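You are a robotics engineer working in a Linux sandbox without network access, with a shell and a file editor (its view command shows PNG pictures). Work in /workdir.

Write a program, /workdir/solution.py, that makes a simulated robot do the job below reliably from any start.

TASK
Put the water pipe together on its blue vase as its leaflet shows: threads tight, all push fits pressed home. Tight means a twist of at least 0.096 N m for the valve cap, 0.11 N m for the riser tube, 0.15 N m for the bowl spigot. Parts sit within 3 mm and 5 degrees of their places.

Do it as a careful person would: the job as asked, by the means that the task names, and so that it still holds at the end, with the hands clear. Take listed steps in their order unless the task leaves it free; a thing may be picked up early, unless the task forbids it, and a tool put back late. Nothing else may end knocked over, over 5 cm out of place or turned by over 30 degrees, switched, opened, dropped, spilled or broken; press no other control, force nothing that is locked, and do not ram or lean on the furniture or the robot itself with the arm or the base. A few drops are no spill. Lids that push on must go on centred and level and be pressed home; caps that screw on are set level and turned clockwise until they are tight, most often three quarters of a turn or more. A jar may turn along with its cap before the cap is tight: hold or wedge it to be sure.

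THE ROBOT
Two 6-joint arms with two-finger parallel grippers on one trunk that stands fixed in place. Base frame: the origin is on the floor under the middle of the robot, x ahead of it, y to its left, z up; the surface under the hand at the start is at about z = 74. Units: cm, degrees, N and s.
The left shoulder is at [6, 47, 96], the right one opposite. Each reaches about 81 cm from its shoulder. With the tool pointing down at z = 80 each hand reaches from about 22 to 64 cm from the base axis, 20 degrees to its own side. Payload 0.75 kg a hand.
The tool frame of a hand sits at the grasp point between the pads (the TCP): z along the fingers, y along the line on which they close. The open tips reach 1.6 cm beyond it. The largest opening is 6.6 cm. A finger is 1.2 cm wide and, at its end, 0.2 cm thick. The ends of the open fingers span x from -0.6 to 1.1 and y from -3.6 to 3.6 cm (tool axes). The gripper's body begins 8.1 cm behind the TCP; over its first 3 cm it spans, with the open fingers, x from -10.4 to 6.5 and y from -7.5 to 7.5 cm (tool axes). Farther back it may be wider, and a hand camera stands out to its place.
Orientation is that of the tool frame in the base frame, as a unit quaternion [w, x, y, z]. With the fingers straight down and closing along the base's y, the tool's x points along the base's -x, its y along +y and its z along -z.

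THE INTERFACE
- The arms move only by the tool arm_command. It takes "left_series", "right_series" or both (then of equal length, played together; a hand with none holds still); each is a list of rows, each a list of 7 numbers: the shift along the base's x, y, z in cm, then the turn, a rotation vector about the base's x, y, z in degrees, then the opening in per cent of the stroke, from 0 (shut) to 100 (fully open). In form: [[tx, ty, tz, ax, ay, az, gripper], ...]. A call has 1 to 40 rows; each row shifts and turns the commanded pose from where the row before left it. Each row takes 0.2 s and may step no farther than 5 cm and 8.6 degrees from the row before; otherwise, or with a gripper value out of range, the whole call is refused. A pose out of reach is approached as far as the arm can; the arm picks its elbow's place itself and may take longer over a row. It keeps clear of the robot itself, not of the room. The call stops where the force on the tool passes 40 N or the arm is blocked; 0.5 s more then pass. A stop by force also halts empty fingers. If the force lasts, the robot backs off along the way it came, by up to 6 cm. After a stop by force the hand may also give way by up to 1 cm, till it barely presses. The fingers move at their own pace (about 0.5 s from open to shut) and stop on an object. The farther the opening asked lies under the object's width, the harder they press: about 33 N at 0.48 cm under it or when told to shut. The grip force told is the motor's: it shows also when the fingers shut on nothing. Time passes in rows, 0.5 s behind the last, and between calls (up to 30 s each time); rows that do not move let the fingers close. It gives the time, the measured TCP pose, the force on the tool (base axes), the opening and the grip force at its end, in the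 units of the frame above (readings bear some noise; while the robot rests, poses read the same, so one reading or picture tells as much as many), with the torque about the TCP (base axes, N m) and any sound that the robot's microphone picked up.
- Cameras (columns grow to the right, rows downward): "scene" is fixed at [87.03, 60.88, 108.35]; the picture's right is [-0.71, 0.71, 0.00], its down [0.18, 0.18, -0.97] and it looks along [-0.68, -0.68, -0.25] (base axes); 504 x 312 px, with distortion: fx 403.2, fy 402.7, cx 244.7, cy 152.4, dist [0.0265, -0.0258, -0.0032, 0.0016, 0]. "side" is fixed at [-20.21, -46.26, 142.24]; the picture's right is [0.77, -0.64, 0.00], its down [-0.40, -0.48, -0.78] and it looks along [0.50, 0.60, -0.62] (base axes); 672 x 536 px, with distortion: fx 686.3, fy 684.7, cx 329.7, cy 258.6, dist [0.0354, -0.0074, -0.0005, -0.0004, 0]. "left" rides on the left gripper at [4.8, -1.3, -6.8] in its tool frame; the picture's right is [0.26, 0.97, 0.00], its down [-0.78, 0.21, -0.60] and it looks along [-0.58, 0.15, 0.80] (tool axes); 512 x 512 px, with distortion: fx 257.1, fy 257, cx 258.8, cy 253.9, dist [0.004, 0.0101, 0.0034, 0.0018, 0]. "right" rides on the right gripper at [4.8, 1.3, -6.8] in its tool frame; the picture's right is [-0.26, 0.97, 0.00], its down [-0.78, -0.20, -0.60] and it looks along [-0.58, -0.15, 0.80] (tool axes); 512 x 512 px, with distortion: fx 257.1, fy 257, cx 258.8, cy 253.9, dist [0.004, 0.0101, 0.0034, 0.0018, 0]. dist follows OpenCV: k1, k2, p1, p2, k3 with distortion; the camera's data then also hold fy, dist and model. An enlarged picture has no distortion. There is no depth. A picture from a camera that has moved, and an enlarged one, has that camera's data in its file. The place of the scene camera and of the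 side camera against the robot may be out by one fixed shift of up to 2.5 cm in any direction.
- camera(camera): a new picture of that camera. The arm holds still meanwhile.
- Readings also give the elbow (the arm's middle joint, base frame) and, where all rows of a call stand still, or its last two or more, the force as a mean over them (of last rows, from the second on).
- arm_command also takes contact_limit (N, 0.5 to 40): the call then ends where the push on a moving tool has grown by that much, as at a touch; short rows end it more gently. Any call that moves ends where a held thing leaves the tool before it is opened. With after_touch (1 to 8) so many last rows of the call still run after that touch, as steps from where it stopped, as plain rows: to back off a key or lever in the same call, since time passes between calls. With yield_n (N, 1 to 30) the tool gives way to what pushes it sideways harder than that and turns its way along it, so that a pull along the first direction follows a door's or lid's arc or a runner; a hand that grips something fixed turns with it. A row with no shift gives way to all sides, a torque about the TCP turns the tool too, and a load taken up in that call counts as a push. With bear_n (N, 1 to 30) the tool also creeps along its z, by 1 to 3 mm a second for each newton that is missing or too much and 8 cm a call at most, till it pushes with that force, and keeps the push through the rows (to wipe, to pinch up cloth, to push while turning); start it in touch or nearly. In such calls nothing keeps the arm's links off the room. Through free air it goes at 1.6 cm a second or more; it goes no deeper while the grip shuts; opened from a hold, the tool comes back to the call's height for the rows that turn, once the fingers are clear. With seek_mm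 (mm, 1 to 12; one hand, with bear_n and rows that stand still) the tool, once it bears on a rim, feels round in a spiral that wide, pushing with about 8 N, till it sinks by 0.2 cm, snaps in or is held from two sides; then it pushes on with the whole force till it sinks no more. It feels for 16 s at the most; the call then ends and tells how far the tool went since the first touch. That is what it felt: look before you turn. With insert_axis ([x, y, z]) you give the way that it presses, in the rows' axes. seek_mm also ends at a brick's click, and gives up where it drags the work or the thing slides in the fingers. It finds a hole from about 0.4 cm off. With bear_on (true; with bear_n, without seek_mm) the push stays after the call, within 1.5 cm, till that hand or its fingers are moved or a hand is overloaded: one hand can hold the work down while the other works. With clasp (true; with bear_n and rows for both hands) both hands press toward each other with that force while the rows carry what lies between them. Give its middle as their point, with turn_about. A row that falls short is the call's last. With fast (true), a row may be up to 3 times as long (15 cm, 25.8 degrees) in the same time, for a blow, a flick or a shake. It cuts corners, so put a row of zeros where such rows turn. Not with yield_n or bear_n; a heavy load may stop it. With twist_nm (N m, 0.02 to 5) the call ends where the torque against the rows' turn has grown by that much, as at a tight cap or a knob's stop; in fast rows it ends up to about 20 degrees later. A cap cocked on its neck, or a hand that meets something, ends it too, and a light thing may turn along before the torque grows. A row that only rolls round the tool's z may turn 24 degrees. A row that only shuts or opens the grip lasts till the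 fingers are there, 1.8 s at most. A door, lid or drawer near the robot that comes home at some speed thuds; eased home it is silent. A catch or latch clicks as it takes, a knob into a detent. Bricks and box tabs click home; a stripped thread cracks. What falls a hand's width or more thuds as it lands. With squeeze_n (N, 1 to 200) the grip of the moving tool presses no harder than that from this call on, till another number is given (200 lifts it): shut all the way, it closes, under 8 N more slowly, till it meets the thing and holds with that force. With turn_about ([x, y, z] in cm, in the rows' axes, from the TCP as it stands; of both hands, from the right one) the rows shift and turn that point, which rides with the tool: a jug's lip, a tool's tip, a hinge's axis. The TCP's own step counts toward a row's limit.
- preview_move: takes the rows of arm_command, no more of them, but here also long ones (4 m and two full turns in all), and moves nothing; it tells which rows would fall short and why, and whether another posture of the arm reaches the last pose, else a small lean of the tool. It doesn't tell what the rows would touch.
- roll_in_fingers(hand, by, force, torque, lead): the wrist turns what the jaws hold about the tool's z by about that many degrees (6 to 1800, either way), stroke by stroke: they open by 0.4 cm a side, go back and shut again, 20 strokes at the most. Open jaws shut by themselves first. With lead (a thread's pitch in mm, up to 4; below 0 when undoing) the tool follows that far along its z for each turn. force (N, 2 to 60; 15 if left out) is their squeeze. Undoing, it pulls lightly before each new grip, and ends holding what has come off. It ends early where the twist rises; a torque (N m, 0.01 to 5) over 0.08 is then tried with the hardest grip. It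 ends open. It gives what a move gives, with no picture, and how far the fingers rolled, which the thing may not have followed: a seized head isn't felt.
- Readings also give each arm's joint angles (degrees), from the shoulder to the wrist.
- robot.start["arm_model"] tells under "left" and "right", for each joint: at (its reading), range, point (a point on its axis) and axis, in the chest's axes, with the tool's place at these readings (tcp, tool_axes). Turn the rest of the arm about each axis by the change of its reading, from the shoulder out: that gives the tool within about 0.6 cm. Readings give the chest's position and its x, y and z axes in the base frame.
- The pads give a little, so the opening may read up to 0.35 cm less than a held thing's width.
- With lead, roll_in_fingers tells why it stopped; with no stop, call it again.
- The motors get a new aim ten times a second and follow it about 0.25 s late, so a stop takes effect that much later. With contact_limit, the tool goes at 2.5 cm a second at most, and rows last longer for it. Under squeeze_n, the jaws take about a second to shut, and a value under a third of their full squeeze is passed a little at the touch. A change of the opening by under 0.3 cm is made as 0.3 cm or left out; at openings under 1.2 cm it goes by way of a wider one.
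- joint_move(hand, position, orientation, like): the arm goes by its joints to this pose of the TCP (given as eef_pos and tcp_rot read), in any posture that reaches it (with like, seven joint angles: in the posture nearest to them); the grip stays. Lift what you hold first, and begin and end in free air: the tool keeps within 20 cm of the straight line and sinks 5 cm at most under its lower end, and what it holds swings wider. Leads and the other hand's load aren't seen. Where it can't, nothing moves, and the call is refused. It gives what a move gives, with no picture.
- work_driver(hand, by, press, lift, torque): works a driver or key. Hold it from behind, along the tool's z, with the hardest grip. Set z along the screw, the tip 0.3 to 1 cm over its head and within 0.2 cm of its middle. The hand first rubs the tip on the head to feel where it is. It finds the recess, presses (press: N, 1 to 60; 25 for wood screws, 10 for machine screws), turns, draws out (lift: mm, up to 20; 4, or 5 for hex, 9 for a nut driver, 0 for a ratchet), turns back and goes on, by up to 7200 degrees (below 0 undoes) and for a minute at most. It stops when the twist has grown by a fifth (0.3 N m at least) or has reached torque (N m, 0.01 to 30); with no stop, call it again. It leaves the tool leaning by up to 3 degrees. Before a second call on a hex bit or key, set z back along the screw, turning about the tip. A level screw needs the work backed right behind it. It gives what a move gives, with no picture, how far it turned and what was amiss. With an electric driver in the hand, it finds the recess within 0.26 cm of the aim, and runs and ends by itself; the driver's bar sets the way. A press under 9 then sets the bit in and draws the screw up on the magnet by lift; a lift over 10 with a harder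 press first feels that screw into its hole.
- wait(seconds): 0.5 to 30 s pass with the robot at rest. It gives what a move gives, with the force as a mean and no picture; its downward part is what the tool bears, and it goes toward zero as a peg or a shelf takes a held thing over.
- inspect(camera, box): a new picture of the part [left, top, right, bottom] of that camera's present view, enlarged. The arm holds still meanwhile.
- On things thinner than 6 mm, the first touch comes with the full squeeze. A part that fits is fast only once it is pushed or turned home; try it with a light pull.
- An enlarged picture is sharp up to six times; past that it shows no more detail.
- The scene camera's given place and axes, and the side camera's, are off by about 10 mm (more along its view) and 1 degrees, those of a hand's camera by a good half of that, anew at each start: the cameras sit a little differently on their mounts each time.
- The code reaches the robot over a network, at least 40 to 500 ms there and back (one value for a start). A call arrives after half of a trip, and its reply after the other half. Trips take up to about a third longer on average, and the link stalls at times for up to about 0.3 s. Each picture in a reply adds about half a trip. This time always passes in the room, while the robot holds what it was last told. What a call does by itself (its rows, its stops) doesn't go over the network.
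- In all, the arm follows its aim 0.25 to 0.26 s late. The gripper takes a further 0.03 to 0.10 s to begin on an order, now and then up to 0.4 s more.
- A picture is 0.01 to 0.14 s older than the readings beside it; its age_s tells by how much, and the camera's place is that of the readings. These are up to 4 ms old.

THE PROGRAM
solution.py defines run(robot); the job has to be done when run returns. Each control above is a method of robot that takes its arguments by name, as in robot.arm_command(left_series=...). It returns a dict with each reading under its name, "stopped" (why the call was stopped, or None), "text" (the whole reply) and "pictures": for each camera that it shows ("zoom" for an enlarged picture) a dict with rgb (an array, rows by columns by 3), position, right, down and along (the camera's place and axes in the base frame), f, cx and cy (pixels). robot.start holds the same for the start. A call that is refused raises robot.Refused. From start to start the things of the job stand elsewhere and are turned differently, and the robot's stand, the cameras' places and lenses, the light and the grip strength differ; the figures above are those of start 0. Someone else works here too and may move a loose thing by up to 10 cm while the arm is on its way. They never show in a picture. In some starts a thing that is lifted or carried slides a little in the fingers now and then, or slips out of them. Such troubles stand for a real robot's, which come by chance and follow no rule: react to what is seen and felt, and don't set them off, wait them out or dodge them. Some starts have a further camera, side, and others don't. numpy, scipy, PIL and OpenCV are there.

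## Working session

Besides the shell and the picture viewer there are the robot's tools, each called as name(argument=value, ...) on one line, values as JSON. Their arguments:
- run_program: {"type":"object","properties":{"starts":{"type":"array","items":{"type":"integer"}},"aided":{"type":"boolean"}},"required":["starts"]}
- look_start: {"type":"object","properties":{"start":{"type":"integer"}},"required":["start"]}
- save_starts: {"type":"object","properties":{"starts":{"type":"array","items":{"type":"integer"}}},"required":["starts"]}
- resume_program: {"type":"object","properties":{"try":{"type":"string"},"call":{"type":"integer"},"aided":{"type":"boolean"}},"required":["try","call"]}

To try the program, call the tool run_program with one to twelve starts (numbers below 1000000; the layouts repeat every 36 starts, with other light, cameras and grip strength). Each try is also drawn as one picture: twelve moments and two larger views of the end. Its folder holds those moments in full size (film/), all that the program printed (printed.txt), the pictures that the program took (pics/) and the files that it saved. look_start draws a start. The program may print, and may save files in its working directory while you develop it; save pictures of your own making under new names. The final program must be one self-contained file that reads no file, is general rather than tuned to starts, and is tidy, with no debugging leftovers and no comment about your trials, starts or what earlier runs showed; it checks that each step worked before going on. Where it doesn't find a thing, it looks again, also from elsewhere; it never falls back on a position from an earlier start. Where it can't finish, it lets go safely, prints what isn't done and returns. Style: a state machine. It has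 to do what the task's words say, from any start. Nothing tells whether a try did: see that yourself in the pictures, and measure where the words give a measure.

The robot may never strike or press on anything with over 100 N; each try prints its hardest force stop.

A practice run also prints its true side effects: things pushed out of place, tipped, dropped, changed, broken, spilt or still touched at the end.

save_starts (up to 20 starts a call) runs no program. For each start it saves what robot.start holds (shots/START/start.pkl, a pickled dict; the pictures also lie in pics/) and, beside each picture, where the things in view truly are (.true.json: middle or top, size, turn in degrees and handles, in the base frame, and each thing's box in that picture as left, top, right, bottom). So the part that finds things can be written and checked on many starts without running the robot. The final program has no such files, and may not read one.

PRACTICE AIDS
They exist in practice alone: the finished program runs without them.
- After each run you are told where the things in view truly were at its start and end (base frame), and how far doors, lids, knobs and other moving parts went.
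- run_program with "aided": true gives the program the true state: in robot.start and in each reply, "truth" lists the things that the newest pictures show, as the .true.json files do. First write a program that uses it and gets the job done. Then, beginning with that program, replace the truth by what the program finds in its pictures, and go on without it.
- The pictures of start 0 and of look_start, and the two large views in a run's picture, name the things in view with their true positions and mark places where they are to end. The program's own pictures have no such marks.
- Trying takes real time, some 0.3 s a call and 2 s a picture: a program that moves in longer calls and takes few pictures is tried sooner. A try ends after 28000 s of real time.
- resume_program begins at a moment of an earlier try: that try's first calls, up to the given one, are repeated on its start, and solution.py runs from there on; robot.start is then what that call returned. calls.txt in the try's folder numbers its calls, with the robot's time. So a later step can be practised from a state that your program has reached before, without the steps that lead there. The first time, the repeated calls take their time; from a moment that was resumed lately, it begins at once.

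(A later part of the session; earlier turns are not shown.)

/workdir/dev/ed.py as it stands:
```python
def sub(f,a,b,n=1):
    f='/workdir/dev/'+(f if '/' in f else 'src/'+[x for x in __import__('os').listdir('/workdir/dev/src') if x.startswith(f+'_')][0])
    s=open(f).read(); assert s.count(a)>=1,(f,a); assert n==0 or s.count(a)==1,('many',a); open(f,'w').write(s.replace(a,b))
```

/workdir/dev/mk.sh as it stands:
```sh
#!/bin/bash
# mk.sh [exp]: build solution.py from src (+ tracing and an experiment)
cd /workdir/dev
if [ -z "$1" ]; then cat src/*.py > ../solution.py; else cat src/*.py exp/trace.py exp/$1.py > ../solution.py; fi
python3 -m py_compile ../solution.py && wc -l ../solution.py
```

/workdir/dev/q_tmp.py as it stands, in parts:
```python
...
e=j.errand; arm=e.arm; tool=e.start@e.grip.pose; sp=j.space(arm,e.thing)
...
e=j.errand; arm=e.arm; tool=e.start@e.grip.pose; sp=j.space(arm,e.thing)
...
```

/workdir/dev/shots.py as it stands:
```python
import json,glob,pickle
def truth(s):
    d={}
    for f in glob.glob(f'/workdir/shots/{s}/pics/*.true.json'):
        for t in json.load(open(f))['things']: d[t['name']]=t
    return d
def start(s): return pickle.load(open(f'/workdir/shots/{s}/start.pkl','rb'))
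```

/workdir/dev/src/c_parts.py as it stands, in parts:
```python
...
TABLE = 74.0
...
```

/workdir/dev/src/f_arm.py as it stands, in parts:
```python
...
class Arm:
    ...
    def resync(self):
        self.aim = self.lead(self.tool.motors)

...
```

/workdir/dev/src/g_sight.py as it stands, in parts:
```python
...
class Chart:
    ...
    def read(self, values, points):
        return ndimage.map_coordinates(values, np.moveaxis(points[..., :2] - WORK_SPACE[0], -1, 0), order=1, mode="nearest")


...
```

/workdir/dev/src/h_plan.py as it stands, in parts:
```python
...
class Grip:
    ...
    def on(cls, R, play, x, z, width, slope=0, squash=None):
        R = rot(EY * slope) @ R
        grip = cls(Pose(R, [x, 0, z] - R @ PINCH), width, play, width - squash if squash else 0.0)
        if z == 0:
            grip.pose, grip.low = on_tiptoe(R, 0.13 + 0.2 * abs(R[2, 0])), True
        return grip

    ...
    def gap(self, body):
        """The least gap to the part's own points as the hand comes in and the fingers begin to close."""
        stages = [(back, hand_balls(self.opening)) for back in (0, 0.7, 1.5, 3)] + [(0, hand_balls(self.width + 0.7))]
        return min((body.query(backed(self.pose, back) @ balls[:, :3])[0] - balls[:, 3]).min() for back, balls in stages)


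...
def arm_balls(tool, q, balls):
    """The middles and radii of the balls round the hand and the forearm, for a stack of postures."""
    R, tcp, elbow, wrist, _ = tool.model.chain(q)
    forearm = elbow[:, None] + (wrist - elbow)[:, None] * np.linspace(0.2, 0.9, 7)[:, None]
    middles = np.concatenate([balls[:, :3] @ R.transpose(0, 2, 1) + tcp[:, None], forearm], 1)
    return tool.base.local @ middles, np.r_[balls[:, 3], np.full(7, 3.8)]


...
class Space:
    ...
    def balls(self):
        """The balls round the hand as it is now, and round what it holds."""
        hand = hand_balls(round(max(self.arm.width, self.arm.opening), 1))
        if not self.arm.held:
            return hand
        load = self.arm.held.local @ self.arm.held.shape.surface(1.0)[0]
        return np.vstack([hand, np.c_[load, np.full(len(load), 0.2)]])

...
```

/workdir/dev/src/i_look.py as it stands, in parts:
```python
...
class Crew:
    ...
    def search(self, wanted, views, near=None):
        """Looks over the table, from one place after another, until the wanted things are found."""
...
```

```bash
cd /workdir/dev; python3 q_tmp.py 2>&1 | tail -30; grep -rl "leant" ../*/0*/printed.txt 2>/dev/null | head; cat tv.py | head -40; cat exp/trace.py
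```

```text
chosen (array([57.8, 19.9, 78. ]), np.float64(3.2), np.float64(-1.1), 'bottom', np.float64(0.8))
left 12.8 tilt 48 x [ 0.  -0.7  0.7] (array([57.8, 19.9, 78. ]), np.float64(3.2), np.float64(-1.1), 'bottom', np.float64(0.8))
left 13.5 tilt 54 x [ 0.   0.6 -0.8] (array([58.4, 18.1, 85.8]), np.float64(4.0), np.float64(3.8), 'bottom', np.float64(7.8))
left 15.7 tilt 48 x [ 0.   0.7 -0.7] (array([64.5, 12. , 81.3]), np.float64(2.0), np.float64(5.4), 'bottom', np.float64(5.3))
left 15.8 tilt 48 x [ 0.  -0.7  0.7] (array([58.4, 19.9, 78. ]), np.float64(3.2), np.float64(-1.1), 'bottom', np.float64(0.8))
left 16.0 tilt 42 x [-0.  -0.7  0.7] (array([57.9, 19.5, 79.6]), np.float64(3.2), np.float64(-0.7), 'bottom', np.float64(2.4))
tug left 22.63938898819416 [55.79 13.08 74.01] (array([53. , 12.6, 81.8]), np.float64(2.0), np.float64(7.8), 'bottom', np.float64(5.8))
5 -11 [ 45.6 -14.9  84.6] 3.2 0.23 [ 42.2 -15.2  84.7] elbow [ 28.02 -30.49 109.36] wrist [ 49.23 -14.58  95.33] [  37.   53.   65.   -6.   28. -169.]
2.2 -3 [ 41.7 -18.8  97.9] 3.8 0.52 [ 39.6 -15.6  96. ] elbow [ 29.07 -29.8  106.4 ] wrist [ 50.58 -13.74  93.04] [  37.   59.   58.   -6.   29. -170.]
0 -3 [ 42.7 -18.2  95.8] 3.8 0.21 [ 39.8 -15.5  95.7] elbow [ 29.77 -29.34 103.72] wrist [ 51.65 -13.08  91.23] [  37.   64.   51.   -5.   31. -171.]
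"""tv.py run/ck ...: top views"""
from upto import *
def ck(run,n):
    f=[f for f in sorted(glob.glob(f'/workdir/runs/{run}/ck_*'),key=os.path.getmtime) if int(f.split('ck_')[1][:4])<=n][-1]
    j=job_of(f[14:]); j.robot=R(); dry.JJ=J[0]=j; return j
if __name__=='__main__':
    ims=[]
    for a in sys.argv[1:]:
        j=ck(a.split(':')[0],int(a.split(':')[1])); im=top(j,k=6)
        for p in j.chart.spots[j.chart.clutter()]: cv2.circle(im,(int((55-p[1])*6),int((85-p[0])*6)),1,(200,0,200),-1)
        ims.append(im)
    ims+=[0*im]*(len(ims)%2); cv2.imwrite('/tmp/t.png',np.vstack([np.hstack(ims[i:i+2]) for i in range(0,len(ims),2)]))
def pics(run):
    import settle; return {c:f[:-4]+'png' for c,f in settle.pics(f'/workdir/runs/{run}/')[1].items()}
def crops(run,pt,r,lo,hi,n=6,size=220):
    out=[]
    for c,f in pics(run).items():
        if lo<=c<=hi:
            p=json.load(open(f[:-4]+'.json')); A=np.array([p['right'],p['down'],p['along']]); x=A@(np.array(pt)-p['position'])
            if x[2]<3: continue
            uv=p['f']*x[:2]/x[2]+[p['cx'],p['cy']]; k=size/(2*r*p['f']/x[2]); im=cv2.imread(f)
            if (uv>20).all() and (uv<np.array(im.shape[1::-1])-20).all():
                im=cv2.warpAffine(im,np.array([[k,0,size/2-k*uv[0]],[0,k,size/2-k*uv[1]]]),(size,size))[::-1,::-1].copy(); cv2.putText(im,str(c),(3,14),0,.5,(0,255,255),1); out.append(im)
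    print(len(out),'views'); out=out[::max(1,len(out)//n)][:n]
    return np.hstack(out+[np.zeros((size,size,3),np.uint8)]*(n-len(out)))


# ---- development tracing (not part of the final program)
import resource, pickle, time, os, sys, traceback
cv2.setNumThreads(1); resource.setrlimit(resource.RLIMIT_CPU,(2500,2500))
np.set_printoptions(precision=2,suppress=True,linewidth=220)
NAME={'water pipe vase':'vase','large white seal':'white seal','water pipe hub':'hub','valve ball':'ball','small black seal':'black seal','valve cap':'valve cap','hose spigot':'hose spigot','riser tube':'riser','brass collar':'collar','green stem bead':'bead','coal dish':'dish','bowl spigot':'bowl spigot','orange bowl seal':'orange seal','clay pipe head':'head','coal lid':'lid'}
J=[None]
class T: noise=0; pipe=[]; f=None; n=0; t=0; truth={}; fresh={}; pics=0; last=None
def log(*a):
    if T.f is None: T.f=open('log.txt','w')
    print(T.n,*[round(float(x),2) if isinstance(x,(float,np.floating)) else x for x in a],file=T.f,flush=True)
USUAL=('eef_pos','tcp_rot','force','torque','width','angles','elbow','chest','time','text','pictures','truth','stopped','joints allow','stops so far')
class Spy:
    def __init__(s,robot): s.robot=robot; s.start=robot.start; s.Refused=robot.Refused
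    def __getattr__(s,name):
        def call(**k):
            r=getattr(s.robot,name)(**k); T.n+=1; T.t=r.get('time',T.t)
            if r.get('truth'): T.fresh={NAME[t['name']]:t for t in r['truth'] if t['name'] in NAME}; T.truth.update(T.fresh)
            if name not in('camera','inspect'):
                T.last=r; h=k.get('hand') or ('left' if 'left_series' in k else 'right')
                log('   .',name[:4],h[0],len(k.get(h+'_series',[])),{a:b for a,b in k.items() if 'series' not in a and a!='hand'} or '',np.array(r[h+'_eef_pos']),'F',np.array(r[h+'_force']),'Mz',r[h+'_wrist_torque'][2],'w',r[h+'_width'],r[h+'_grip_force'],r['stopped'] or '',{a:b for a,b in r.items() if not any(u in a for u in USUAL)} or '')
            if r.get('heard'): T.noise=2
            if T.noise and name in('camera','inspect') and T.fresh: T.noise-=1; log('  Z',*[f"{n[:5]} {t['foot_top_z'][0]}/{t['centre'][2]}/{t['foot_top_z'][1]}" for n,t in T.fresh.items() if t['centre'][2]>82])
            return r
        return call
def overlay(fit,text,size=300):
    view,shape,pose=fit.view,fit.shape,fit.pose
    uv=view.project(pose@shape.corners); lo,hi=np.maximum(uv.min(0),0),np.minimum(uv.max(0),view.size); s=max((hi-lo).max()*1.3,20); c=(lo+hi)/2; k=size/s
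    M=np.array([[k,0,size/2-k*c[0]],[0,k,size/2-k*c[1]]]); im=cv2.warpAffine(view.rgb,M,(size,size),flags=cv2.INTER_CUBIC)
    if hasattr(fit,'agreement') and len(fit.agreement)==len(fit.outline.uv):
        for (u,v),a in zip(fit.outline.uv*k+M[:,2],fit.agreement): cv2.circle(im,(int(u*16),int(v*16)),10,(0,255,0) if a>.35 else (255,0,0),-1,cv2.LINE_AA,4)
    im=np.ascontiguousarray(im[::-1,::-1,::-1]); cv2.putText(im,text,(3,14),0,.45,(0,255,255),1)
    T.pics+=1; cv2.imwrite(f'fit_{T.n:04d}_{T.pics:04d}_{text.split(":")[0].replace(" ","_")}.jpg',im)
def after(cls,name):
    def wrap_(hook):
        old=getattr(cls,name)
        def new(*a,**k): r=old(*a,**k); hook(r,*a,**k); return r
        new.__name__=name; setattr(cls,name,new)
    return wrap_
def told(th):
    t=T.fresh.get(th.name)
    return f"{th.middle} t{angle(th.pose.axis,EZ):.1f}"+(f" loc {th.local.p}" if th.parent else '')+(f" TRUE {t['centre']} t{t['tilt']} y{t['yaw']:.0f}" if t else '')
@after(Shot,'match')
def _(fit,shot,frame,shape,*a):
    if not a: T.fit=fit
@after(World,'check')
def _(r,world,shot,th,*a,**k):
    f=r or T.fit
    if f is not T.fit: log('  MOVED',th.name,T.fit.score)
    if r is None and f.share<.15: return
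    if th.base.name=='vase' and th is not J[0].newest and r is not False and sys._getframe(2).f_code.co_name in('<listcomp>','look_at_pipe'):
        T.pipe.append(f"{th.name[:3]}{'' if r else '?'}{int(f.score*100)}"+(f"!{f.surprise:.0f}" if getattr(f,'surprise',0)>8 else '')); return
    if T.pipe:
        h=world.things['hub']; h=h if h.parent and h is not J[0].newest else world.things['vase']; t=T.fresh.get(h.name) or T.fresh.get('vase')
        log('  pipe',*T.pipe,h.middle[:2],f"{heading(h.pose.R[:,0]):.0f}",*((t['centre'],t['yaw'],f"t{t['tilt']}") if t else ())); T.pipe=[]
    if not QUIET[0] or r is False: 
        log('  check',shot.arm.hand[0],th.name,'ok' if r else r,f.score,f.share,round(getattr(f,'surprise',-1)),told(th)); overlay(f,f'{th.name}: {T.n} {f.score:.2f} {"ok" if r else r}')
QUIET=[0]
_review=World.review
def review(w,s): QUIET[0]=1; _review(w,s); QUIET[0]=0
World.review=review
@after(World,'admit')
def _(r,world,shot,th,fit): log('  FOUND',shot.arm.hand[0],th.name,fit.score,'weak',fit.weakest(),told(th)); overlay(fit,f'found {th.name}: {T.n} {fit.score:.2f}')
@after(Planner,'turning')
def _(r,job,step):
    if r[2]: log('HOLD',r[2].cost,r[2].grip.pose@PINCH,r[2].grip.pose.axis,len(r[1]))
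@after(Job,'in_place')
def _(r,job,step,arm): log('CONFIRM',step.name,bool(r),job.height(step),angle(job.things[step.name].local.axis,EZ),job.unsnapped())
@after(Shot,'sheet')
def _(r,shot): log('  sheet',r[0],r[1].p,heading(r[1].R[:,0]))
class Saver(pickle.Pickler):
    def persistent_id(s,o):
        if isinstance(o,Spy): return ('robot',0)
        if isinstance(o,type) and globals().get(o.__name__) is o: return ('cls',o.__name__)
        if type(o) is Shape: return ('shape',[k for k in SHAPES if SHAPES[k] is o][0])
        if isinstance(o,Step): return ('step',STEPS.index(o))
def save(job,state):
    with open(f'ck_{T.n:04d}_{state}.pkl','wb') as f: Saver(f).dump((job,state,T.n))
def load(path,robot):
    class L(pickle.Unpickler):
        def find_class(s,m,n): return getattr(robot,'Refused',Trouble) if n=='Refused' else super().find_class(m,n)
        def persistent_load(s,i): return {'robot':lambda k:robot,'cls':globals().get,'shape':SHAPES.get,'step':STEPS.__getitem__}[i[0]](i[1])
    job,state,T.n=L(open(path,'rb')).load()
    for k,v in dict(mishaps=(Trouble,),ready=job.__dict__.get('site') is None,states=0,bumps=[],pressed=[],pops=job.world.sounds['pop'],checks=collections.Counter()).items(): job.__dict__.setdefault(k,v)
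    job.chart.__dict__.setdefault('inside',job.__dict__.get('inside') if job.__dict__.get('inside') is not None else 0*job.chart.seen)
    if job.__dict__.get('site') is None: job.site=job.things['vase'].pose.p
    if not hasattr(job.world,'sounds'):
        done=[s for s in STEPS if s not in job.todo]; job.presses=0; job.target=None; job.worker=job.arms[0]
        job.world.sounds=job.arms[0].sounds=job.arms[1].sounds=collections.Counter(snap=sum(bool(s.press) for s in done))
        for s in done: job.attach(s,0,.015,.25)
        if done: job.things['vase'].jostle(.5)
    return job,state
@after(Arm,'glide')
def _(r,arm,pose,*a,**k):
  if T.f is not sys.stdout: T.f.seek(T.f.tell()-1); print(' miss',(10*(arm.tool.pose@PINCH-pose@PINCH)).round(1),file=T.f)
def traced(job,state,stop=None):
    J[0]=job
    while state:
        log('STATE',state.__name__,job.todo[0].name if job.todo else '',f'{T.t:.0f}s cpu {time.process_time():.0f} {resource.getrusage(0).ru_maxrss>>10}M'); save(job,state.__name__)
        if stop and stop(job,state.__name__): return
        try: state=job.attempt(state)
        except Exception: log(traceback.format_exc()); return
        e=job.errand
        if state and state.__name__ in('take','offer','fit','set_down','tug') and e and e.cost<np.inf: log('ERRAND',e.arm.hand,e.thing.name,e.cost,'fit' if job.arrive.__name__=='fit' and not e.onward else e.goal.p,(e.grip.pose@PINCH)[::2],'tilts',angle((e.start@e.grip.pose).axis,-EZ),angle((e.goal@e.grip.pose).axis,-EZ))
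def begin(robot,ck=None,stop=None):
    robot=Spy(robot)
    if ck: job,state=load('/workdir/runs/'+ck,robot); job.robot=robot
    else:
        job,state=Job(robot),'survey'
        for a in job.arms: a.lens.rgb=None
    return job,getattr(job,state)
_play=Arm.play
def play(arm,aims,pace,**k):
    a,m,t=arm.aim.copy(),arm.tool.motors.copy(),T.t; r=_play(arm,aims,pace,**k)
    with open('moves.pk','ab') as f: pickle.dump((T.n,arm.hand,t,T.t,a,np.array(aims),m,arm.tool.motors.copy(),arm.sense.copy(),arm.lag(m),arm.lag(arm.tool.motors),sys._getframe(1).f_code.co_name,sys._getframe(1).f_locals.get('free')),f)
    return r
Arm.play=play
Arm.cast=np.ones(3,np.float32); Arm.steadies=False; Arm.failures=[]; Job.tries=Job.carries=0
import builtins
def print(*a,**k):
    if 'file' not in k and sys.exc_info()[0] not in (None,Trouble): log('Error',traceback.format_exc())
    if 'file' not in k and T.f is not sys.stdout: log('PRINT',*a)
    else: builtins.print(*a,**k)
```

```bash
cd /workdir/dev; cat src/i_look.py; ls ..; cat ov; cat sm; cat rg
```

```text
# ---------------------------------------------------------------- getting about and looking round

COLOURED = ("blue", "clay", "green", "orange", "wood", "brass", "red")
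GREY = ("white", "black", "steel")
WORK_MIDDLE = np.array([40.0, 0.0, TABLE])
BOXES = ([128, 0, 384, 256], [0, 0, 256, 256], [256, 0, 512, 256])
POINTERS = ("hub", "black seal", "valve cap")


def verdict(checks):
    """True if any of these checks saw its thing, else False if any missed it in plain view, else None."""
    return max((bool(check) for check in checks if check is not None), default=None)


class Crew:
    """The two arms, which keep out of each other's way and lend each other their eyes."""

    def __init__(self, robot):
        self.world = World(robot)
        self.arms, self.things, self.chart = self.world.arms, self.world.things, self.world.chart
        self.floor, self.todo, self.reserved = TABLE + 15, list(STEPS), []

    @property
    def newest(self):
        """The part that is being fitted; those fitted before it move only with the vase."""
        return self.things[self.todo[0].name] if self.todo else None

    def seat(self, step):
        """The pose in which a part is home; once the hub is in, it is turned as the hub is."""
        pose, hub = self.things[step.onto].pose @ step.seat, self.things["hub"]
        return spun_like(pose, hub.pose) if hub.base.name == "vase" else pose

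    def space(self, arm, *unless, headroom=0.0):
        return Space(self.world, arm, max(self.floor, TABLE + headroom), self.reserved, unless)

    def travel(self, arm, goal):
        """Takes an arm to a posture round all that is known to be in the way."""
        for attempt, margin in enumerate((2.0, 1.95, 1.8, 1.2, 0.7)):
            route = self.space(arm).route(goal, margin)
            if route is not None:
                arm.move(route, 3.0 if arm.held else 4.0)
                if abs(arm.tool.q - goal).max() < 6:
                    return
            elif attempt == 0 and goal is not PARK and not arm.other.busy:
                self.park(arm.other)
        raise Trouble(f"the {arm.hand} arm found no clear way")

    def park(self, arm):
        arm.claims = arm.other.claims = []
        self.travel(arm, PARK)

    def approach(self, arm, pose, *later):
        """Takes the tool to a pose, with the other arm clear of that and of the poses that are to follow."""
        near = arm.tool.solve(later[-1].R, later[-1].p)[0]
        postures = np.array([arm.tool.solve(each.R, each.p, near)[0] for each in (pose, *later)])
        space, arm.other.claims = self.space(arm), []
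        arm.failures.append(later[-1])
        if space.gaps(postures[:1], hand_balls(round(arm.opening, 1)))[0] < -0.5:
            raise Trouble(f"the {arm.hand} arm has no room where it should go")
        if not arm.other.busy and space.apart(postures, space.balls()).min() < 2.5:
            self.park(arm.other)
        self.travel(arm, postures[0])
        arm.failures.pop()
        arm.claims = list(postures)

    def go_see(self, arm, *view):
        """Takes an arm to the best viewpoint, if there is one, high enough to clear parts that may have strayed."""
        q = self.space(arm, headroom=4.0).viewpoint(*view)
        if q is not None:
            self.travel(arm, q)
        return q is not None

    def calibrate(self, arm):
        """Learns where the hand's camera sits, from pictures of the fingers at two openings."""
        for opening in (3.0, Arm.STROKE):
            arm.set_fingers(opening)
            shot = Shot(self.world, arm, [120, 120, 400, 400])
            fit = shot.match(arm.tool, fingers(round(arm.width, 2))[0])
            if fit.score > 0.3:
                shot.absorb(arm.tool, fit)

    def hope(self, wanted, near):
        """Rates the chart's squares as places of missing things: near a point, or among the other parts."""
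        leads = [thing.middle for thing in self.world.known() if thing.name not in FIXTURES and thing.trust > SURE]
        middle = np.mean([*leads, WORK_MIDDLE], 0) if near is None else near
        hope = np.exp(-norm((self.chart.spots - middle)[..., :2] / ([28, 40] if near is None else 14), axis=-1) ** (
            2 if near is None else 1))
        hope *= np.clip(self.chart.away(self.chart.clutter()) / 8, 0.05, 1)
        if self.things["leaflet"].known:
            behind = self.things["leaflet"].pose.inv @ self.chart.spots
            hope *= (behind[..., 0] < -8) | (abs(behind[..., 1]) > 21)
        for thing in map(self.things.get, wanted):
            if 0 < thing.trust <= SURE:
                hope += 6 * (norm((self.chart.spots - thing.middle)[..., :2], axis=-1) < 6)
        return hope

    def search(self, wanted, views, near=None):
        """Looks over the table, from one place after another, until the wanted things are found."""
        self.chart.searched[:] = 0
        sights = [EZ]
        for count in range(views):
            if all(self.things[name].trust > SURE for name in wanted):
                break
            promise = ndimage.gaussian_filter(self.hope(wanted, near) * 0.4 ** self.chart.searched, 7, mode="constant")
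            spot = self.chart.spots[np.unravel_index(promise.argmax(), promise.shape)]
            self.chart.searched += norm(self.chart.spots - spot, axis=-1) < 9
            arm = min(self.arms, key=lambda arm: norm(spot - arm.model.shoulder))
            ring = spot + np.array([4 * level(azimuth) + EZ for azimuth in range(0, 360, 45)])
            if norm((arm.other.tool.pose.p - spot)[:2]) < 32:
                self.park(arm.other)
            arm.spread()
            arm.other.claims = []
            if self.go_see(arm, ring, (30, 34, 40), (50, 62, 74, 86), lambda sight, distance: (
                    -3 * sight[:, 2] - distance / 10 - (sight @ np.transpose(sights)).max(1) ** 9)):
                sights.append(unit(spot - arm.tool.camera.pose.p))
                self.sweep(arm, len(wanted) == 1 or count > 7)

    def sweep(self, arm, fallen):
        self.world.relax()
        shots = [Shot(self.world, arm, box) for box in BOXES]
        for shot in shots:
            self.world.review(shot)
            self.world.scan(shot, COLOURED, fallen)
        if self.floor > TABLE:
            self.world.seek_leaflet(arm)
        for shot in shots:
            self.world.scan(shot, GREY, fallen)
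        for shot in shots:
            self.chart.add(shot)

    def pipe(self):
        """The vase and the parts that are fast on it, those that show most clearly first."""
        parts = [thing for thing in self.world.known() if thing.base.name == "vase" and thing is not self.newest]
        return sorted(parts, key=lambda part: (PAINT[part.name] == "steel", -part.shape.radius))

    def look(self, arm, thing, margin=1.0):
        """Checks a thing in a close picture."""
        return self.world.check(Shot.of(self.world, arm, thing, margin), thing, thing if thing is self.newest else thing.base)

    def look_at_pipe(self, arm, point=None, radius=None, astray=True):
        """Checks the pipe and then the newest part, which may be astray, in one picture; gives both verdicts."""
        vase = self.things["vase"]
        if point is None:
            top = self.seat(self.todo[0]) @ self.newest.pivot
            point, radius = (vase.middle + top) / 2, max(norm(vase.middle - top) / 2 + 3, 8)
        shot = Shot(self.world, arm, arm.box_round(point, radius))
        fits = {part.name: self.world.check(shot, part, None if part.name in ("hose spigot", "riser", "dish") else vase, 0.45)
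                for part in self.pipe() if part.name == self.todo[0].onto or part.name != "ball" and shot.shows(part.middle)}
        seen = verdict(fits.values()) if verdict(map(fits.get, POINTERS)) is not False else False
        return seen, self.world.check(shot, self.newest, self.newest if astray else None)

    def make_sure(self, arm, thing, insist=True):
        """Checks that a thing is where it is believed to be, if need be through the other hand's camera."""
        seen = self.look(arm, thing)
        if insist and seen and seen.score < 0.6 and not thing.parent:
            self.world.reconsider(arm, thing, seen)
        if not seen and (insist or seen is False):
            if not arm.other.busy:
                self.watch(arm.other, thing, arm.tool)
            if not self.look(arm.other, thing):
                lost = thing if thing is self.newest else thing.base
                lost.trust = SURE if lost.parent or lost.name == "vase" else 0.0
                raise Trouble(f"the {thing.name} was not seen where it should be")

    def find_again(self, thing):
        """Looks for a thing near its place in a hand or on the pipe, and then over the table."""
        placed = thing.parent or thing.name == "vase"
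        if not ((placed or thing.middle[2] > TABLE + 7) and self.find_near(thing)):
            thing.trust *= not placed
            self.search([thing.name], 10, thing.middle if thing.sightings else None)
            if not thing.known or thing.name == "vase" and not self.find_near(thing):
                thing.trust, thing.sightings = min(thing.trust, SURE), thing.sightings * bool(placed)
                raise Trouble(f"the {thing.name} was not found")
        thing.trust = max(thing.trust, SURE + 0.01)
        self.world.settle(self.things["vase"])
        for arm in self.arms:
            if arm.held and arm.held.parent is not arm.tool:
                arm.held = None

    def find_near(self, thing):
        """Looks from one side after another, ever more widely, round the place where a thing is believed to be."""
        arm = min((arm for arm in self.arms if not arm.held), key=lambda arm: norm(thing.middle - arm.model.shoulder))
        pointers, sights = [part for part in self.pipe() if part.name in POINTERS and part.base is thing], []
        for share in (1, 3, 7) if thing.name == "vase" else (1, 2, 3):
            thing.jostle(0.7 if thing is arm.other.held else share)
            sights.append(self.watch(arm, thing, arm.tool, thing.middle + 8 * bool(pointers) * EZ, sights))
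            if thing is arm.other.held:
                pairs = itertools.product(*((range(0, 360, 12), [0]) if thing.shape.round else [range(-84, 85, 12)] * 2))
                found = self.find_turn(arm, thing, [thing], PINCH, [rot(EY * a) @ rot(thing.local.axis * b) for a, b in pairs])
            else:
                fit = self.look(arm, thing, 1 + share)
                found = fit and fit.score > 0.45 and fit.weakest() > 0.15 and (not pointers or self.find_turn(
                    arm, thing, pointers, thing.middle + 9 * EZ, [rot(EZ * turn) for turn in range(0, 360, 10)]))
            if found:
                return True
        return False

    def find_turn(self, arm, thing, parts, point, rotations):
        """Tries these rotations of a thing, about a point of what bears it, against a picture of its parts."""
        start, middle = thing.local, thing.pose @ thing.local.inv @ point
        shot = Shot(self.world, arm, arm.box_round(middle, 1.3 * thing.shape.radius + 1))
        inward, blockers = shot.camera.pose.inv, shot.blockers(*(part.shape for part in parts), SHAPES["hose spigot"])

        def agreement(R, closely=False):
            thing.local = start.turned(R, point)
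            return sum(shot.match(part, part.shape).score if closely else
                       search(shot.view, part.shape, inward @ part.pose, 0.7, blockers)[0][0] for part in parts)

        thing.jostle(0.7)
        likely = [np.eye(3)] + sorted(rotations, key=agreement, reverse=True)[:5]
        agreement(max(likely, key=functools.partial(agreement, closely=True)))
        found = any([self.world.check(shot, part, least=0.47) for part in parts])
        if not found:
            thing.local = start
        return found

    def face_leaflet(self):
        """Looks at the leaflet from far enough off to see both of its ends."""
        leaflet = self.things["leaflet"]
        spot = leaflet.middle if leaflet.known else WORK_MIDDLE + [30, 0, 12]
        arm = min(self.arms, key=lambda arm: norm(spot - arm.model.shoulder))
        self.park(arm.other)
        if self.go_see(arm, spot[None] - 2 * EX, (42, 48, 54), (15, 25, 35), lambda sight, distance: (
                5 * sight[:, 0] + distance / 10)):
            leaflet.trust /= 2
            self.world.seek_leaflet(arm)

    def watch(self, arm, thing, reference, point=None, shunned=()):
        """Takes an arm to where its camera tells most about how a thing lies against another; gives its line of sight."""
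        point, radius = thing.middle if point is None else point, min(thing.shape.radius, 2.0)
        doubt = self.world.doubt_between(thing, reference, point)[:3, :3] + 0.02 ** 2 * np.eye(3)

        def worth(sight, distance):
            along = sight[:, :, None] * sight[:, None]
            gain = (along / 0.012 ** 2 + (np.eye(3) - along) / 0.0015 ** 2) / distance[:, None, None] ** 2
            left = np.trace(np.linalg.inv(np.linalg.inv(doubt) + gain), axis1=1, axis2=2)
            return -np.log(left) - distance / 12 - sum(4 * np.exp(6 * (sight @ old - 1)) for old in shunned)

        ring = point + np.array([radius * level(azimuth) + z * EZ for azimuth in range(0, 360, 45) for z in (-0.7, 0.7)])
        arm.spread()
        arm.claims = []
        views = ((26, 32), (30, 45)) if thing.name == "vase" else ((15, 19, 24, 31), (12, 24, 38))
        self.go_see(arm, ring, *views, worth)
        return unit(point - arm.tool.camera.pose.p)
__pycache__
dev
pics
runs
shots
solution.py
start0
#!/bin/bash
# ov run: last state and troubles of each start
for d in /workdir/runs/$1_start*; do echo "== ${d##*start}: $(grep STATE $d/log.txt | tail -1)"; grep "PRINT\|Error" $d/log.txt | sed -e 's/PRINT //; s/ (the readings are from after the stop)//; s/The \(.*\) took a twist of/\1/' | cut -c1-${W:-130}; done
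#!/bin/bash
# sm run [pattern]: event summary
W=${W:-160} /workdir/dev/lg "$1" "${2:-.}" | grep "PRINT\|CONFIRM\|ERRAND\|HOLD\|IDLE\|STROKE [0-9].[0-9][0-9]\|TINT\|heard\|STOP\|Error\|File\|STATE \(fini\|give\|make\|offer\|set_\)" | sed -e 's/\[[^]]*\] F /F/' -e 's/ w [0-9. ]*{/ {/'
#!/bin/bash
# rg run from to: log lines of a call range
W=${W:-160} /workdir/dev/lg "$1" | awk -v a=$2 -v b=$3 '$1+0>=a && $1+0<=b'
```

```bash
cd /workdir/dev; W=200 ./rg 045_start168 788 830 | cut -c1-220; grep -n "leant" ../runs/04[45]*/calls.txt ../runs/04[45]*/*.txt 2>/dev/null | head -20; ls ../runs/045_start168 | grep -v "^fit_\|^ck_" | head -20
```

```text
791 FOUND r collar 0.65 weak 0.61 [60.71 -6.44 75.37] t0.2 TRUE [61.0 -4.3 75.3] t0
791 ERRAND right collar 19.07 fit [-0.05 0.78] tilts 35.47 35.86
791 STATE take collar 1793s cpu 299 274M
792 r 40 [59.49 -8.68 82.06] F [0.5 0.6 1.3] w 5.07 0.2 
793 r 17 [58.09 -7.01 79.7] F [-2.2 -1.2 2.4] w 5.07 0.1 
794 r collar ok 0.62 1.0 2 [60.66 -6.34 75.25] t0.4 TRUE [61.0 -4.3 75.3] t0
795 r 8 [59.59 -5.58 79.42] F [-6.9 -5.2 6.] w 5.07 0.1 {'the right forearm leant on something up to 11 N': ''} miss [3. 6. 18.8]
796 r 6 [59.85 -5.51 79.51] F [-7. -6.6 9.5] w 5.07 0.0 {'the right forearm leant on something up to 21 N': ''} miss [5.6 6.6 19.8]
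797 r 7 [59.59 -5.58 79.16] F [-6.6 -5.3 13.8] w 5.07 0.1 {'the right forearm leant on something up to 30 N': ''} miss [2.9 5.9 16.1]
798 r 5 [59.84 -5.53 79.39] F [2.6 0.9 0.8] w 5.07 0.1 STOP 4: the arm was blocked (forearm on something outside) {'the right forearm leant on something up to 42 N': '' 'hardest press of base trunk or
798 PRINT In 'take': the right arm was stopped: STOP 4: the arm was blocked (forearm on something outside).
798 STATE recover collar 1820s cpu 300 274M
799 r 1 [59.77 -5.51 79.37] F [1.3 0.8 -0.8] w 5.87 0.2 {'hardest press of base trunk or arm so far': '42 N'}
800 r 6 [59.09 -6.01 81.32] F [8.5 6.5 -3.6] w 5.87 0.0 {'hardest press of base trunk or arm so far': '42 N'} miss [1.4 0.7 6.2]
800 STATE choose collar 1824s cpu 300 274M
800 ERRAND right collar 24.61 fit [-0.01 0.8] tilts 42.09 41.95
800 STATE take collar 1824s cpu 300 274M
801 r 40 [59.46 -8.23 80.61] F [-3.2 -2.3 2.2] w 4.46 0.1 {'hardest press of base trunk or arm so far': '42 N'}
802 r collar ok 0.84 1.0 2 [60.75 -6.35 75.28] t0.2 TRUE [61.0 -4.3 75.3] t0
803 r 8 [60.99 -6.82 78.46] F [-9.2 -5.2 2.5] w 4.46 0.0 {'hardest press of base trunk or arm so far': '42 N'} miss [3.4 -0.1 2.7]
804 r collar ok 0.79 1.0 0 [60.75 -6.35 75.29] t0.1 TRUE [61.0 -4.3 75.3] t0
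805 r 5 [60.98 -5.84 76.94] F [-7.8 -6.1 2.8] w 4.46 0.0 {'hardest press of base trunk or arm so far': '42 N'} miss [-1.8 0.5 -0.9]
806 r 4 [61.34 -5.47 76.63] F [-9.3 -5.5 3.4] w 4.46 0.0 {'hardest press of base trunk or arm so far': '42 N'} miss [0.2 0.5 0.5]
807 r 3 [61.36 -5.41 76.52] F [-5.2 -4.2 3.6] w 4.46 0.1 {'hardest press of base trunk or arm so far': '42 N'} miss [0.2 0.6 2.3]
808 r 1 [61.44 -5.27 76.59] F [-6.5 -4.4 4.] w 3.48 32.7 {'hardest press of base trunk or arm so far': '42 N'}
809 r 7 [61.23 -5.32 80.85] F [10.7 6.2 -4.3] w 3.48 33.2 {'hardest press of base trunk or arm so far': '42 N'} miss [-1.8 -0.6 -2.5]
810 r collar ok 0.75 0.99 0 [60.54 -6.36 79.55] t0.3 loc [1.02 0.02 1.65] TRUE [60.8 -4.3 79.5] t0
810 STATE carry collar 1847s cpu 301 274M
810 ERRAND right collar 3.44 fit [0.23 0.82] tilts 42.42 42.3
810 STATE fit collar 1847s cpu 301 274M
811 r 27 [40.58 -14.47 101.31] F [6.1 2.4 -2.] w 3.48 32.9 {'hardest press of base trunk or arm so far': '42 N'}
812 pipe bla?58 ris51 hos?40 [39.62 -15.33] 114 [40.1 -13.9 83.0] 116.0 t0
812 r collar ok 0.65 0.99 0 [39.47 -15.24 99.77] t0.1 loc [1.02 0.02 1.66] TRUE [40.0 -13.9 99.7] t0
813 l 33 [38.18 -9.25 102.47] F [-1.1 5.3 0.7] w 6.55 0.0 {'hardest press of base trunk or arm so far': '42 N'}
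814 pipe val56 ris56 [39.57 -15.31] 114 [40.1 -13.9 83.0] 116.0 t0
814 l collar ok 0.66 0.97 2 [39.39 -15.29 99.8] t0.5 loc [1. 0. 1.69] TRUE [40.0 -14.0 99.8] t0
815 pipe val60 ris70 [39.56 -15.29] 114 [40.1 -13.9 83.0] 116.0 t0
815 l collar ok 0.72 0.96 1 [39.38 -15.28 99.79] t0.4 loc [1. -0. 1.69] TRUE [40.0 -14.0 99.8] t0
816 r 6 [40.62 -14.6 100.02] F [0.6 -0.1 1.4] w 3.48 33.1 {'hardest press of base trunk or arm so far': '42 N'} miss [-0.3 -0.5 0.9]
817 l 16 [38.04 -9.19 102.53] F [3.2 -7.6 -1.1] w 6.55 0.1 {'hardest press of base trunk or arm so far': '42 N'}
818 pipe val58 ris57 [39.55 -15.3] 114 [40.1 -13.9 83.0] 116.0 t0
818 l collar ok 0.67 0.96 0 [39.38 -15.29 98.36] t0.6 loc [1. -0. 1.69] TRUE [40.0 -14.0 98.3] t0
819 pipe val58 ris70 [39.55 -15.29] 114 [40.1 -13.9 83.0] 116.0 t0
819 l collar ok 0.72 0.95 0 [39.37 -15.29 98.35] t0.6 loc [1.01 -0. 1.68] TRUE [40.0 -14.0 98.3] t0
820 r 4 [40.68 -14.6 99.52] F [0.3 -0.4 0.7] w 3.48 32.9 {'hardest press of base trunk or arm so far': '42 N'} miss [-0. -0.6 0.8]
821 pipe bla72 ris?44 hos?41 [39.54 -15.28] 114 [40.1 -13.9 83.0] 116.0 t0
821 r collar ok 0.68 0.99 0 [39.48 -15.32 97.93] t0.5 loc [1.01 0.01 1.67] TRUE [40.1 -14.0 97.9] t0
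822 pipe val60 ris74 [39.54 -15.28] 114 [40.1 -13.9 83.0] 116.0 t0
822 l collar ok 0.7 0.95 1 [39.48 -15.32 97.92] t0.6 loc [1.02 0.01 1.67] TRUE [40.1 -14.0 97.9] t0
823 r 4 [40.74 -14.54 99.3] F [0. -0.8 1.5] w 3.48 32.4 {'hardest press of base trunk or arm so far': '42 N'} miss [0.4 -0.2 0.8]
824 r 4 [40.69 -14.48 98.33] F [0.9 -0.1 2.] w 3.48 33.2 {'hardest press of base trunk or arm so far': '42 N'} miss [-0.6 0.4 -0.9]
825 pipe val65 [39.55 -15.29] 114 [40.1 -13.9 83.0] 116.0 t0
825 l collar ok 0.81 0.95 0 [39.43 -15.21 96.78] t0.5 loc [1.01 0. 1.65] TRUE [40.1 -13.9 96.8] t0
826 r 13 [40.9 -14.49 92.] F [-0.6 -0.7 2.5] w 3.48 33.2 {'hardest press of base trunk or arm so far': '42 N'} miss [0.2 0.7 -0.5]
827 pipe val68 ris68 [39.54 -15.27] 114 [40.1 -13.9 83.0] 116.0 t0
827 l collar ok 0.69 0.33 0 [39.55 -15.22 90.55] t0.7 loc [1.03 -0.01 1.61] TRUE [40.1 -13.9 90.5] t0
828 r 1 [40.97 -14.52 91.89] F [1.2 1.6 2.2] w 4.58 0.1 {'hardest press of base trunk or arm so far': '42 N'}
829 r 9 [41.32 -17.18 94.9] F [0.4 0.1 -4.] w 4.58 0.1 {'hardest press of base trunk or arm so far': '42 N'} miss [-1.1 -0.3 0.4]
830 pipe val68 ris69 [39.53 -15.26] 114 [40.1 -13.9 83.0] 116.0 t0
830 l collar ok 0.67 0.31 1 [39.55 -15.23 90.54] t0.9 loc [0.04 -0.05 1.59] TRUE [40.1 -13.9 90.5] t0
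830 STATE choose collar 1888s cpu 304 274M
830 STATE fasten collar 1888s cpu 304 274M
830 STATE confirm collar 1888s cpu 304 274M
../runs/045_start168/log.txt:964:795    . arm_ r 8  [59.59 -5.58 79.42] F [-6.9 -5.2  6. ] Mz -0.1 w 5.07 0.1  {'the right forearm leant on something, up to 11 N': ''} miss [ 3.   6.  18.8]
../runs/045_start168/log.txt:965:796    . arm_ r 6  [59.85 -5.51 79.51] F [-7.  -6.6  9.5] Mz -0.14 w 5.07 0.0  {'the right forearm leant on something, up to 21 N': ''} miss [ 5.6  6.6 19.8]
../runs/045_start168/log.txt:966:797    . arm_ r 7  [59.59 -5.58 79.16] F [-6.6 -5.3 13.8] Mz -0.24 w 5.07 0.1  {'the right forearm leant on something, up to 30 N': ''} miss [ 2.9  5.9 16.1]
../runs/045_start168/log.txt:967:798    . arm_ r 5  [59.84 -5.53 79.39] F [2.6 0.9 0.8] Mz 0.02 w 5.07 0.1 stopped in row 4 (right hand): the arm was blocked (forearm on something outside); the commanded pose is now the measured one {'the right forearm leant on something, up to 42 N': '', 'hardest press of base, trunk or arm so far': '42 N'}
calls.txt
film
film.png
log.txt
moves.pk
pics
printed.txt
solution.py
```

```bash
cd /workdir/dev; grep -n "class Kinematics" -A75 src/a_geom.py | cut -d- -f2- | head -110; grep -ho "'[a-z_ ]*': '[^']*leant[^']*'" ../runs/04*/log.txt | sed 's/[0-9.]* N/X N/' | sort | uniq -c; grep -l "leant" ../runs/0*/log.txt
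```

```text
130:class Kinematics:
    """One arm: waist, shoulder, elbow and a three-joint wrist. Takes single postures or stacks."""

    MOVING = [0, 1, 3, 4, 5, 6]

    def __init__(self, start, hand):
        model = start["arm_model"][hand]
        chest = np.array(start["chest position"])
        point = np.array(model["point"]) + chest
        self.side = float(np.sign(model["axis"][0][2]))
        self.limits = np.array(model["range"])[self.MOVING]
        self.shoulder = point[1]
        upper = point[3] - point[1]
        self.upper = norm(upper)
        self.fore = norm(point[5] - point[3])
        self.hand = norm(np.array(model["tcp"]) + chest - point[5])
        out = upper @ level(self.side * model["at"][0])
        self.crank = math.atan2(out, upper[2]) - math.radians(model["at"][1])
        self.signs = np.array([self.side, 1, 1, self.side, 1, self.side])

    def chain(self, q):
        """Tool axes, TCP, elbow, wrist and the six joint axes."""
        a = np.moveaxis(np.radians(q) * self.signs, -1, 0)
        waist = turns(2, a[0])
        fore = waist @ turns(1, a[1] + a[2])
        rolled = fore @ turns(2, a[3])
        R = rolled @ turns(1, a[4]) @ turns(2, a[5])
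        elbow = self.shoulder + self.upper * (waist @ turns(1, a[1] + self.crank))[..., 2]
        wrist = elbow + self.fore * fore[..., 2]
        axes = np.stack([waist[..., 2], waist[..., 1], waist[..., 1], fore[..., 2], rolled[..., 1], R[..., 2]], -2)
        return R, wrist + self.hand * R[..., 2], elbow, wrist, axes * self.signs[:, None]

    def forward(self, q):
        return Pose(*self.chain(q)[:2])

    def jacobian(self, q, point=None):
        """Shift of a point on the tool (cm) and the tool's turn (degrees) for each degree of each joint."""
        _, tcp, elbow, wrist, axes = self.chain(q)
        on = np.array([self.shoulder, self.shoulder, elbow, wrist, wrist, wrist])
        return np.vstack([np.radians(cross(axes, (tcp if point is None else point) - on)).T, axes.T])

    def weights(self, q):
        """About the torque (N m) that the arm's own weight puts on each joint."""
        R, tcp, elbow, wrist, axes = self.chain(q)
        middles = np.array([(self.shoulder + elbow) / 2, (elbow + wrist) / 2, tcp + R @ [-1.2, 0, -12]])
        masses = np.array([[0.8, 0.7, 0.9]] * 2 + [[0, 0.7, 0.9]] + [[0, 0, 0.9]] * 3)
        on = np.array([self.shoulder, self.shoulder, elbow, wrist, wrist, wrist])
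        return 0.098 * (cross(masses @ middles - masses.sum(1)[:, None] * on, -EZ) * axes).sum(1)

    def refined(self, q, doubt, pose, precision):
        """Joint angles known to within doubt, sharpened by a reading of the tool's pose (cm, degrees)."""
        weight = np.repeat(precision, 3) ** -2.0
        J = self.jacobian(q)
        miss = difference(pose, self.forward(q), np.zeros(3))
        return q + np.linalg.solve(J.T * weight @ J + np.eye(6) / doubt ** 2, J.T @ (weight * miss))

    def inverse(self, R, p, near=None):
        """Joint angles, and the room (degrees) left to the nearest limit; below 0 it is out of reach."""
        w = p - self.hand * R[..., 2] - self.shoulder
        out, far = np.hypot(w[..., 0], w[..., 1]), norm(w, axis=-1)
        bend = np.arccos(np.clip((far ** 2 - self.upper ** 2 - self.fore ** 2) / (2 * self.upper * self.fore), -1, 1))
        lean = np.arctan2(out, w[..., 2]) - np.arctan2(self.fore * np.sin(bend), self.upper + self.fore * np.cos(bend))
        waist = np.arctan2(w[..., 1], w[..., 0])
        M = np.swapaxes(turns(2, waist) @ turns(1, lean + bend), -1, -2) @ R
        roll = np.arctan2(M[..., 1, 2], M[..., 0, 2])
        pitch = np.arccos(np.clip(M[..., 2, 2], -1, 1))
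        spin = np.arctan2(M[..., 1, 0] - M[..., 0, 1], M[..., 0, 0] + M[..., 1, 1]) - roll
        q = wrap(np.degrees(np.stack([waist, lean - self.crank, bend + self.crank, roll, pitch, spin], -1)) * self.signs)
        flipped = wrap(q * [1, 1, 1, 1, -1, 1] + [0, 0, 0, 180, 0, 180])
        aim = 0.0 if near is None else np.asarray(near)[..., 3]
        q = np.where((abs(flipped[..., 3] - aim) < abs(q[..., 3] - aim))[..., None], flipped, q)
        room = np.minimum(q - self.limits[:, 0], self.limits[:, 1] - q).min(-1)
        return q, np.minimum(room, np.degrees(bend) - 10.0 - 10.0 * np.maximum(far - self.upper - self.fore, 0))
../runs/045_start168/log.txt
```

```bash
cd /workdir/dev; cat > /tmp/e.py <<'EOF'
from ed import sub
sub('h', '''np.r_[balls[:, 3], np.full(7, 3.8)]''', '''np.r_[balls[:, 3], FOREARM]''')
sub('h', '''CLUTTER = 5.0  # How high''', '''FOREARM = [3.8, 3.8, 3.8, 4.6, 5.6, 5.6, 4.8]  # The radii of the balls round it, from the elbow on.
CLUTTER = 5.0  # How high''')
sub('h', '''    def gaps(self, q, balls):
        """For each posture, the least gap between the arm and the room."""
        points, radii = arm_balls(self.tool, q, balls)
        z = points[..., 2]
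''', '''    def over_clutter(self, points, radii):
        """The gaps between balls and the bench's other things, whose heights are only guessed."""
        return np.hypot(self.world.chart.read(self.clutter, points), np.maximum(points[..., 2] - TABLE - CLUTTER, 0)) - radii

    def gaps(self, q, balls):
        """For each posture, the least gap between the arm and the room."""
        points, radii = arm_balls(self.tool, q, balls)
''')
sub('h', '''        clutter = np.hypot(self.world.chart.read(self.clutter, points), np.maximum(z - TABLE - CLUTTER, 0))
        floor = z - self.floor - radii
        return np.min([things - radii, trunk - radii, floor + 0.5, 4 * floor - 0.3, np.maximum(clutter - radii, 0.25)], (0, 2))
''', '''        clutter, floor = np.maximum(self.over_clutter(points, radii), 0.25), points[..., 2] - self.floor - radii
        return np.min([things - radii, trunk - radii, floor + 0.5, 4 * floor - 0.3, clutter], (0, 2))
''')
sub('h', '''            gap[some] = np.minimum(gap[some], self.gaps(q[some], balls))
''', '''            gap[some] = np.minimum(gap[some], self.gaps(q[some], balls))
        cost[some] -= 6 * np.minimum(self.over_clutter(*arm_balls(self.tool, there[0][some], balls)).min(1), 0)
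''')
sub('f', '''            if reply["stopped"] or "can't take that pose" in reply["text"]:
                self.resync()
                return reply["stopped"]
''', '''            leant = re.search(f"the {self.hand} [a-z ]+ leant on something", reply["text"])
            if reply["stopped"] or leant or "can't take that pose" in reply["text"]:
                self.resync()
                return reply["stopped"] or leant and leant[0]
''')
EOF
python3 -c "exec(open('/tmp/e.py').read())"; ./mk.sh; python3 q_tmp.py 2>&1 | tail -12; cat dry36.py
```

```text
2873 ../solution.py
chosen (array([57.8, 19.9, 78. ]), np.float64(3.2), np.float64(-1.1), 'bottom', np.float64(0.8))
left 13.5 tilt 54 x [ 0.   0.6 -0.8] (array([58.4, 18.1, 85.8]), np.float64(4.0), np.float64(3.8), 'bottom', np.float64(7.8))
left 15.7 tilt 48 x [ 0.   0.7 -0.7] (array([64.5, 12. , 81.3]), np.float64(2.0), np.float64(5.4), 'bottom', np.float64(5.3))
left 19.3 tilt 48 x [ 0.  -0.7  0.7] (array([57.8, 19.9, 78. ]), np.float64(3.2), np.float64(-1.1), 'bottom', np.float64(0.8))
left 20.0 tilt 42 x [-0.  -0.7  0.7] (array([57.9, 19.5, 79.6]), np.float64(3.2), np.float64(-0.7), 'bottom', np.float64(2.4))
left 22.3 tilt 48 x [ 0.  -0.7  0.7] (array([58.4, 19.9, 78. ]), np.float64(3.2), np.float64(-1.1), 'bottom', np.float64(0.8))
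tug left 22.701661930100848 [55.79 13.08 74.01] (array([53. , 12.6, 81.8]), np.float64(2.0), np.float64(7.8), 'bottom', np.float64(5.8))
5 -2 [ 43.  -17.8  98.8] 5.6 -0.74 [ 39.6 -15.6  96. ] elbow [ 28.02 -30.49 109.36] wrist [ 49.23 -14.58  95.33] [  37.   53.   65.   -6.   28. -169.]
2.2 -3 [ 41.7 -18.8  97.9] 5.6 -1.28 [ 39.6 -15.6  96. ] elbow [ 29.07 -29.8  106.4 ] wrist [ 50.58 -13.74  93.04] [  37.   59.   58.   -6.   29. -170.]
0 -3 [ 42.7 -18.2  95.8] 5.6 -1.59 [ 39.8 -15.5  95.7] elbow [ 29.77 -29.34 103.72] wrist [ 51.65 -13.08  91.23] [  37.   64.   51.   -5.   31. -171.]
"""Dry runs seeded from the truth: dry36.py starts..."""
import dry,io,contextlib as cl
from dry import *
from shots import truth,start
class RB:
    Refused=KeyError
    def __init__(s,st): s.start=st
def seed(s):
    j=Job(RB(start(s%36))); Tt=truth(s%36); rng=np.random.default_rng(s); b=np.array(Tt['valve ball']['centre'])*[1,1,0]+74*EZ
    k=s>35
    for a in j.arms:
        a.tool.base.local=a.tool.base.local.shifted(k*rng.normal(0,[.9,.9,.2])); a.tool.errors[0]=k*rng.normal(0,.7*Tool.OFFSET); a.tool.correct(np.zeros(18))
    def put(n,p):
      p=p.shifted(k*rng.normal(0,[.1,.1,.04])*(3 if n in FIXTURES else 1)); j.things[n].put(p,variances(.1,1)); j.things[n].trust=1; j.things[n].sightings=[EZ]
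    put('rack',Pose(p=b)); put('block',Pose(p=b+[-13.5,-14.5,0])); put('leaflet',Pose(p=b+[31.5,-18,0]))
    for n,t in sorted(Tt.items(),key=lambda x:x[0] in('riser tube','bowl spigot')):
        if n not in NAME: continue
        n=NAME[n]; tree=j.space(j.arms[0]).tree; c=[]
        for _ in range(12):
            h={'hub':t['yaw']-90,'hose spigot':t['yaw']}.get(n,rng.uniform(0,360))
            R=rot(EZ*h)@rot(EY*t['tilt'])@rot(EZ*(100 if n=='hub' else 0)); p=Pose(R,t['centre']-R@SHAPES[n].middle)
            c.append((min(tree.query(cloud(n,p))[0].min(),1),p))
        put(n,max(c,key=first)[1])
    j.floor=TABLE; j.chart.fence(np.vstack([cloud(t.name,t.pose) for t in j.loose()+[j.things["vase"]]])); return j
def fa(s,t): t.trust=1
Crew.find_again=fa
if __name__=='__main__':
  for s in map(int,sys.argv[1:]):
    j=dry.JJ=seed(s); o=io.StringIO(); t0=time.process_time()
    with cl.redirect_stdout(o): T.f=o; traced(j,j.arrange)
    L=o.getvalue().split('\n'); open(f'/tmp/dry_{s}.txt','w').write(o.getvalue())
    er=[l.split('ERRAND ')[1] for l in L if 'ERRAND' in l]; big=[' '.join(re.match(r'\w+ ([a-z ]+) (\d+)',e).groups()) for e in er if float(re.search(r'\d+\.\d+',e)[0])>14]
    builtins.print(s,f'{time.process_time()-t0:.0f}s',j.things['vase'].pose.p[:2].round(),'down',sum('STATE set_down' in l for l in L),'tug',sum('STATE tug' in l for l in L),'offer',sum('STATE offer' in l for l in L),big,collections.Counter(l[:70] for l in L if l.startswith(("In '","Not")) or 'Error' in l).most_common(),flush=True)
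```

```bash
cd /workdir/dev; cp /tmp/a.txt /tmp/a_old.txt; sort -n /tmp/a_old.txt | cut -c1-200 | head -40; nproc; (./d36 > /tmp/d36.out 2>&1 &) ; sleep 570
```

```text
14 85s [39. -9.] down 3 tug 0 offer 2 [] []
21 48s [ 41. -13.] down 2 tug 0 offer 0 ['hose spigot 14'] []
2
```

```bash
cd /workdir/dev; pgrep -af dry36; sort -n /tmp/a.txt | cut -c1-230; grep -c "over_clutter" src/h_plan.py; grep -n "leant" src/f_arm.py
```

```text
9869 xargs -n 3 -P 2 python3 dry36.py
0 514s [ 36. -15.] down 7 tug 0 offer 2 ['dish 19', 'dish 20', 'dish 20', 'hose spigot 17', 'collar 18', 'dish 16'] []
1 400s [36. 11.] down 2 tug 0 offer 3 ['hub 14'] []
3 201s [ 47. -21.] down 1 tug 0 offer 1 [] [("In 'choose': no way was found to bring the riser to its place.", 5), ('Not done: riser, collar, bead, dish, bowl spigot, orange seal, head, l', 1)]
4 370s [33. 11.] down 2 tug 0 offer 2 ['hose spigot 15', 'riser 21'] []
5 439s [ 40. -11.] down 2 tug 0 offer 2 ['valve cap 26', 'valve cap 15', 'collar 14'] []
3
97:            leant = re.search(f"the {self.hand} [a-z ]+ leant on something", reply["text"])
98:            if reply["stopped"] or leant or "can't take that pose" in reply["text"]:
100:                return reply["stopped"] or leant and leant[0]
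```

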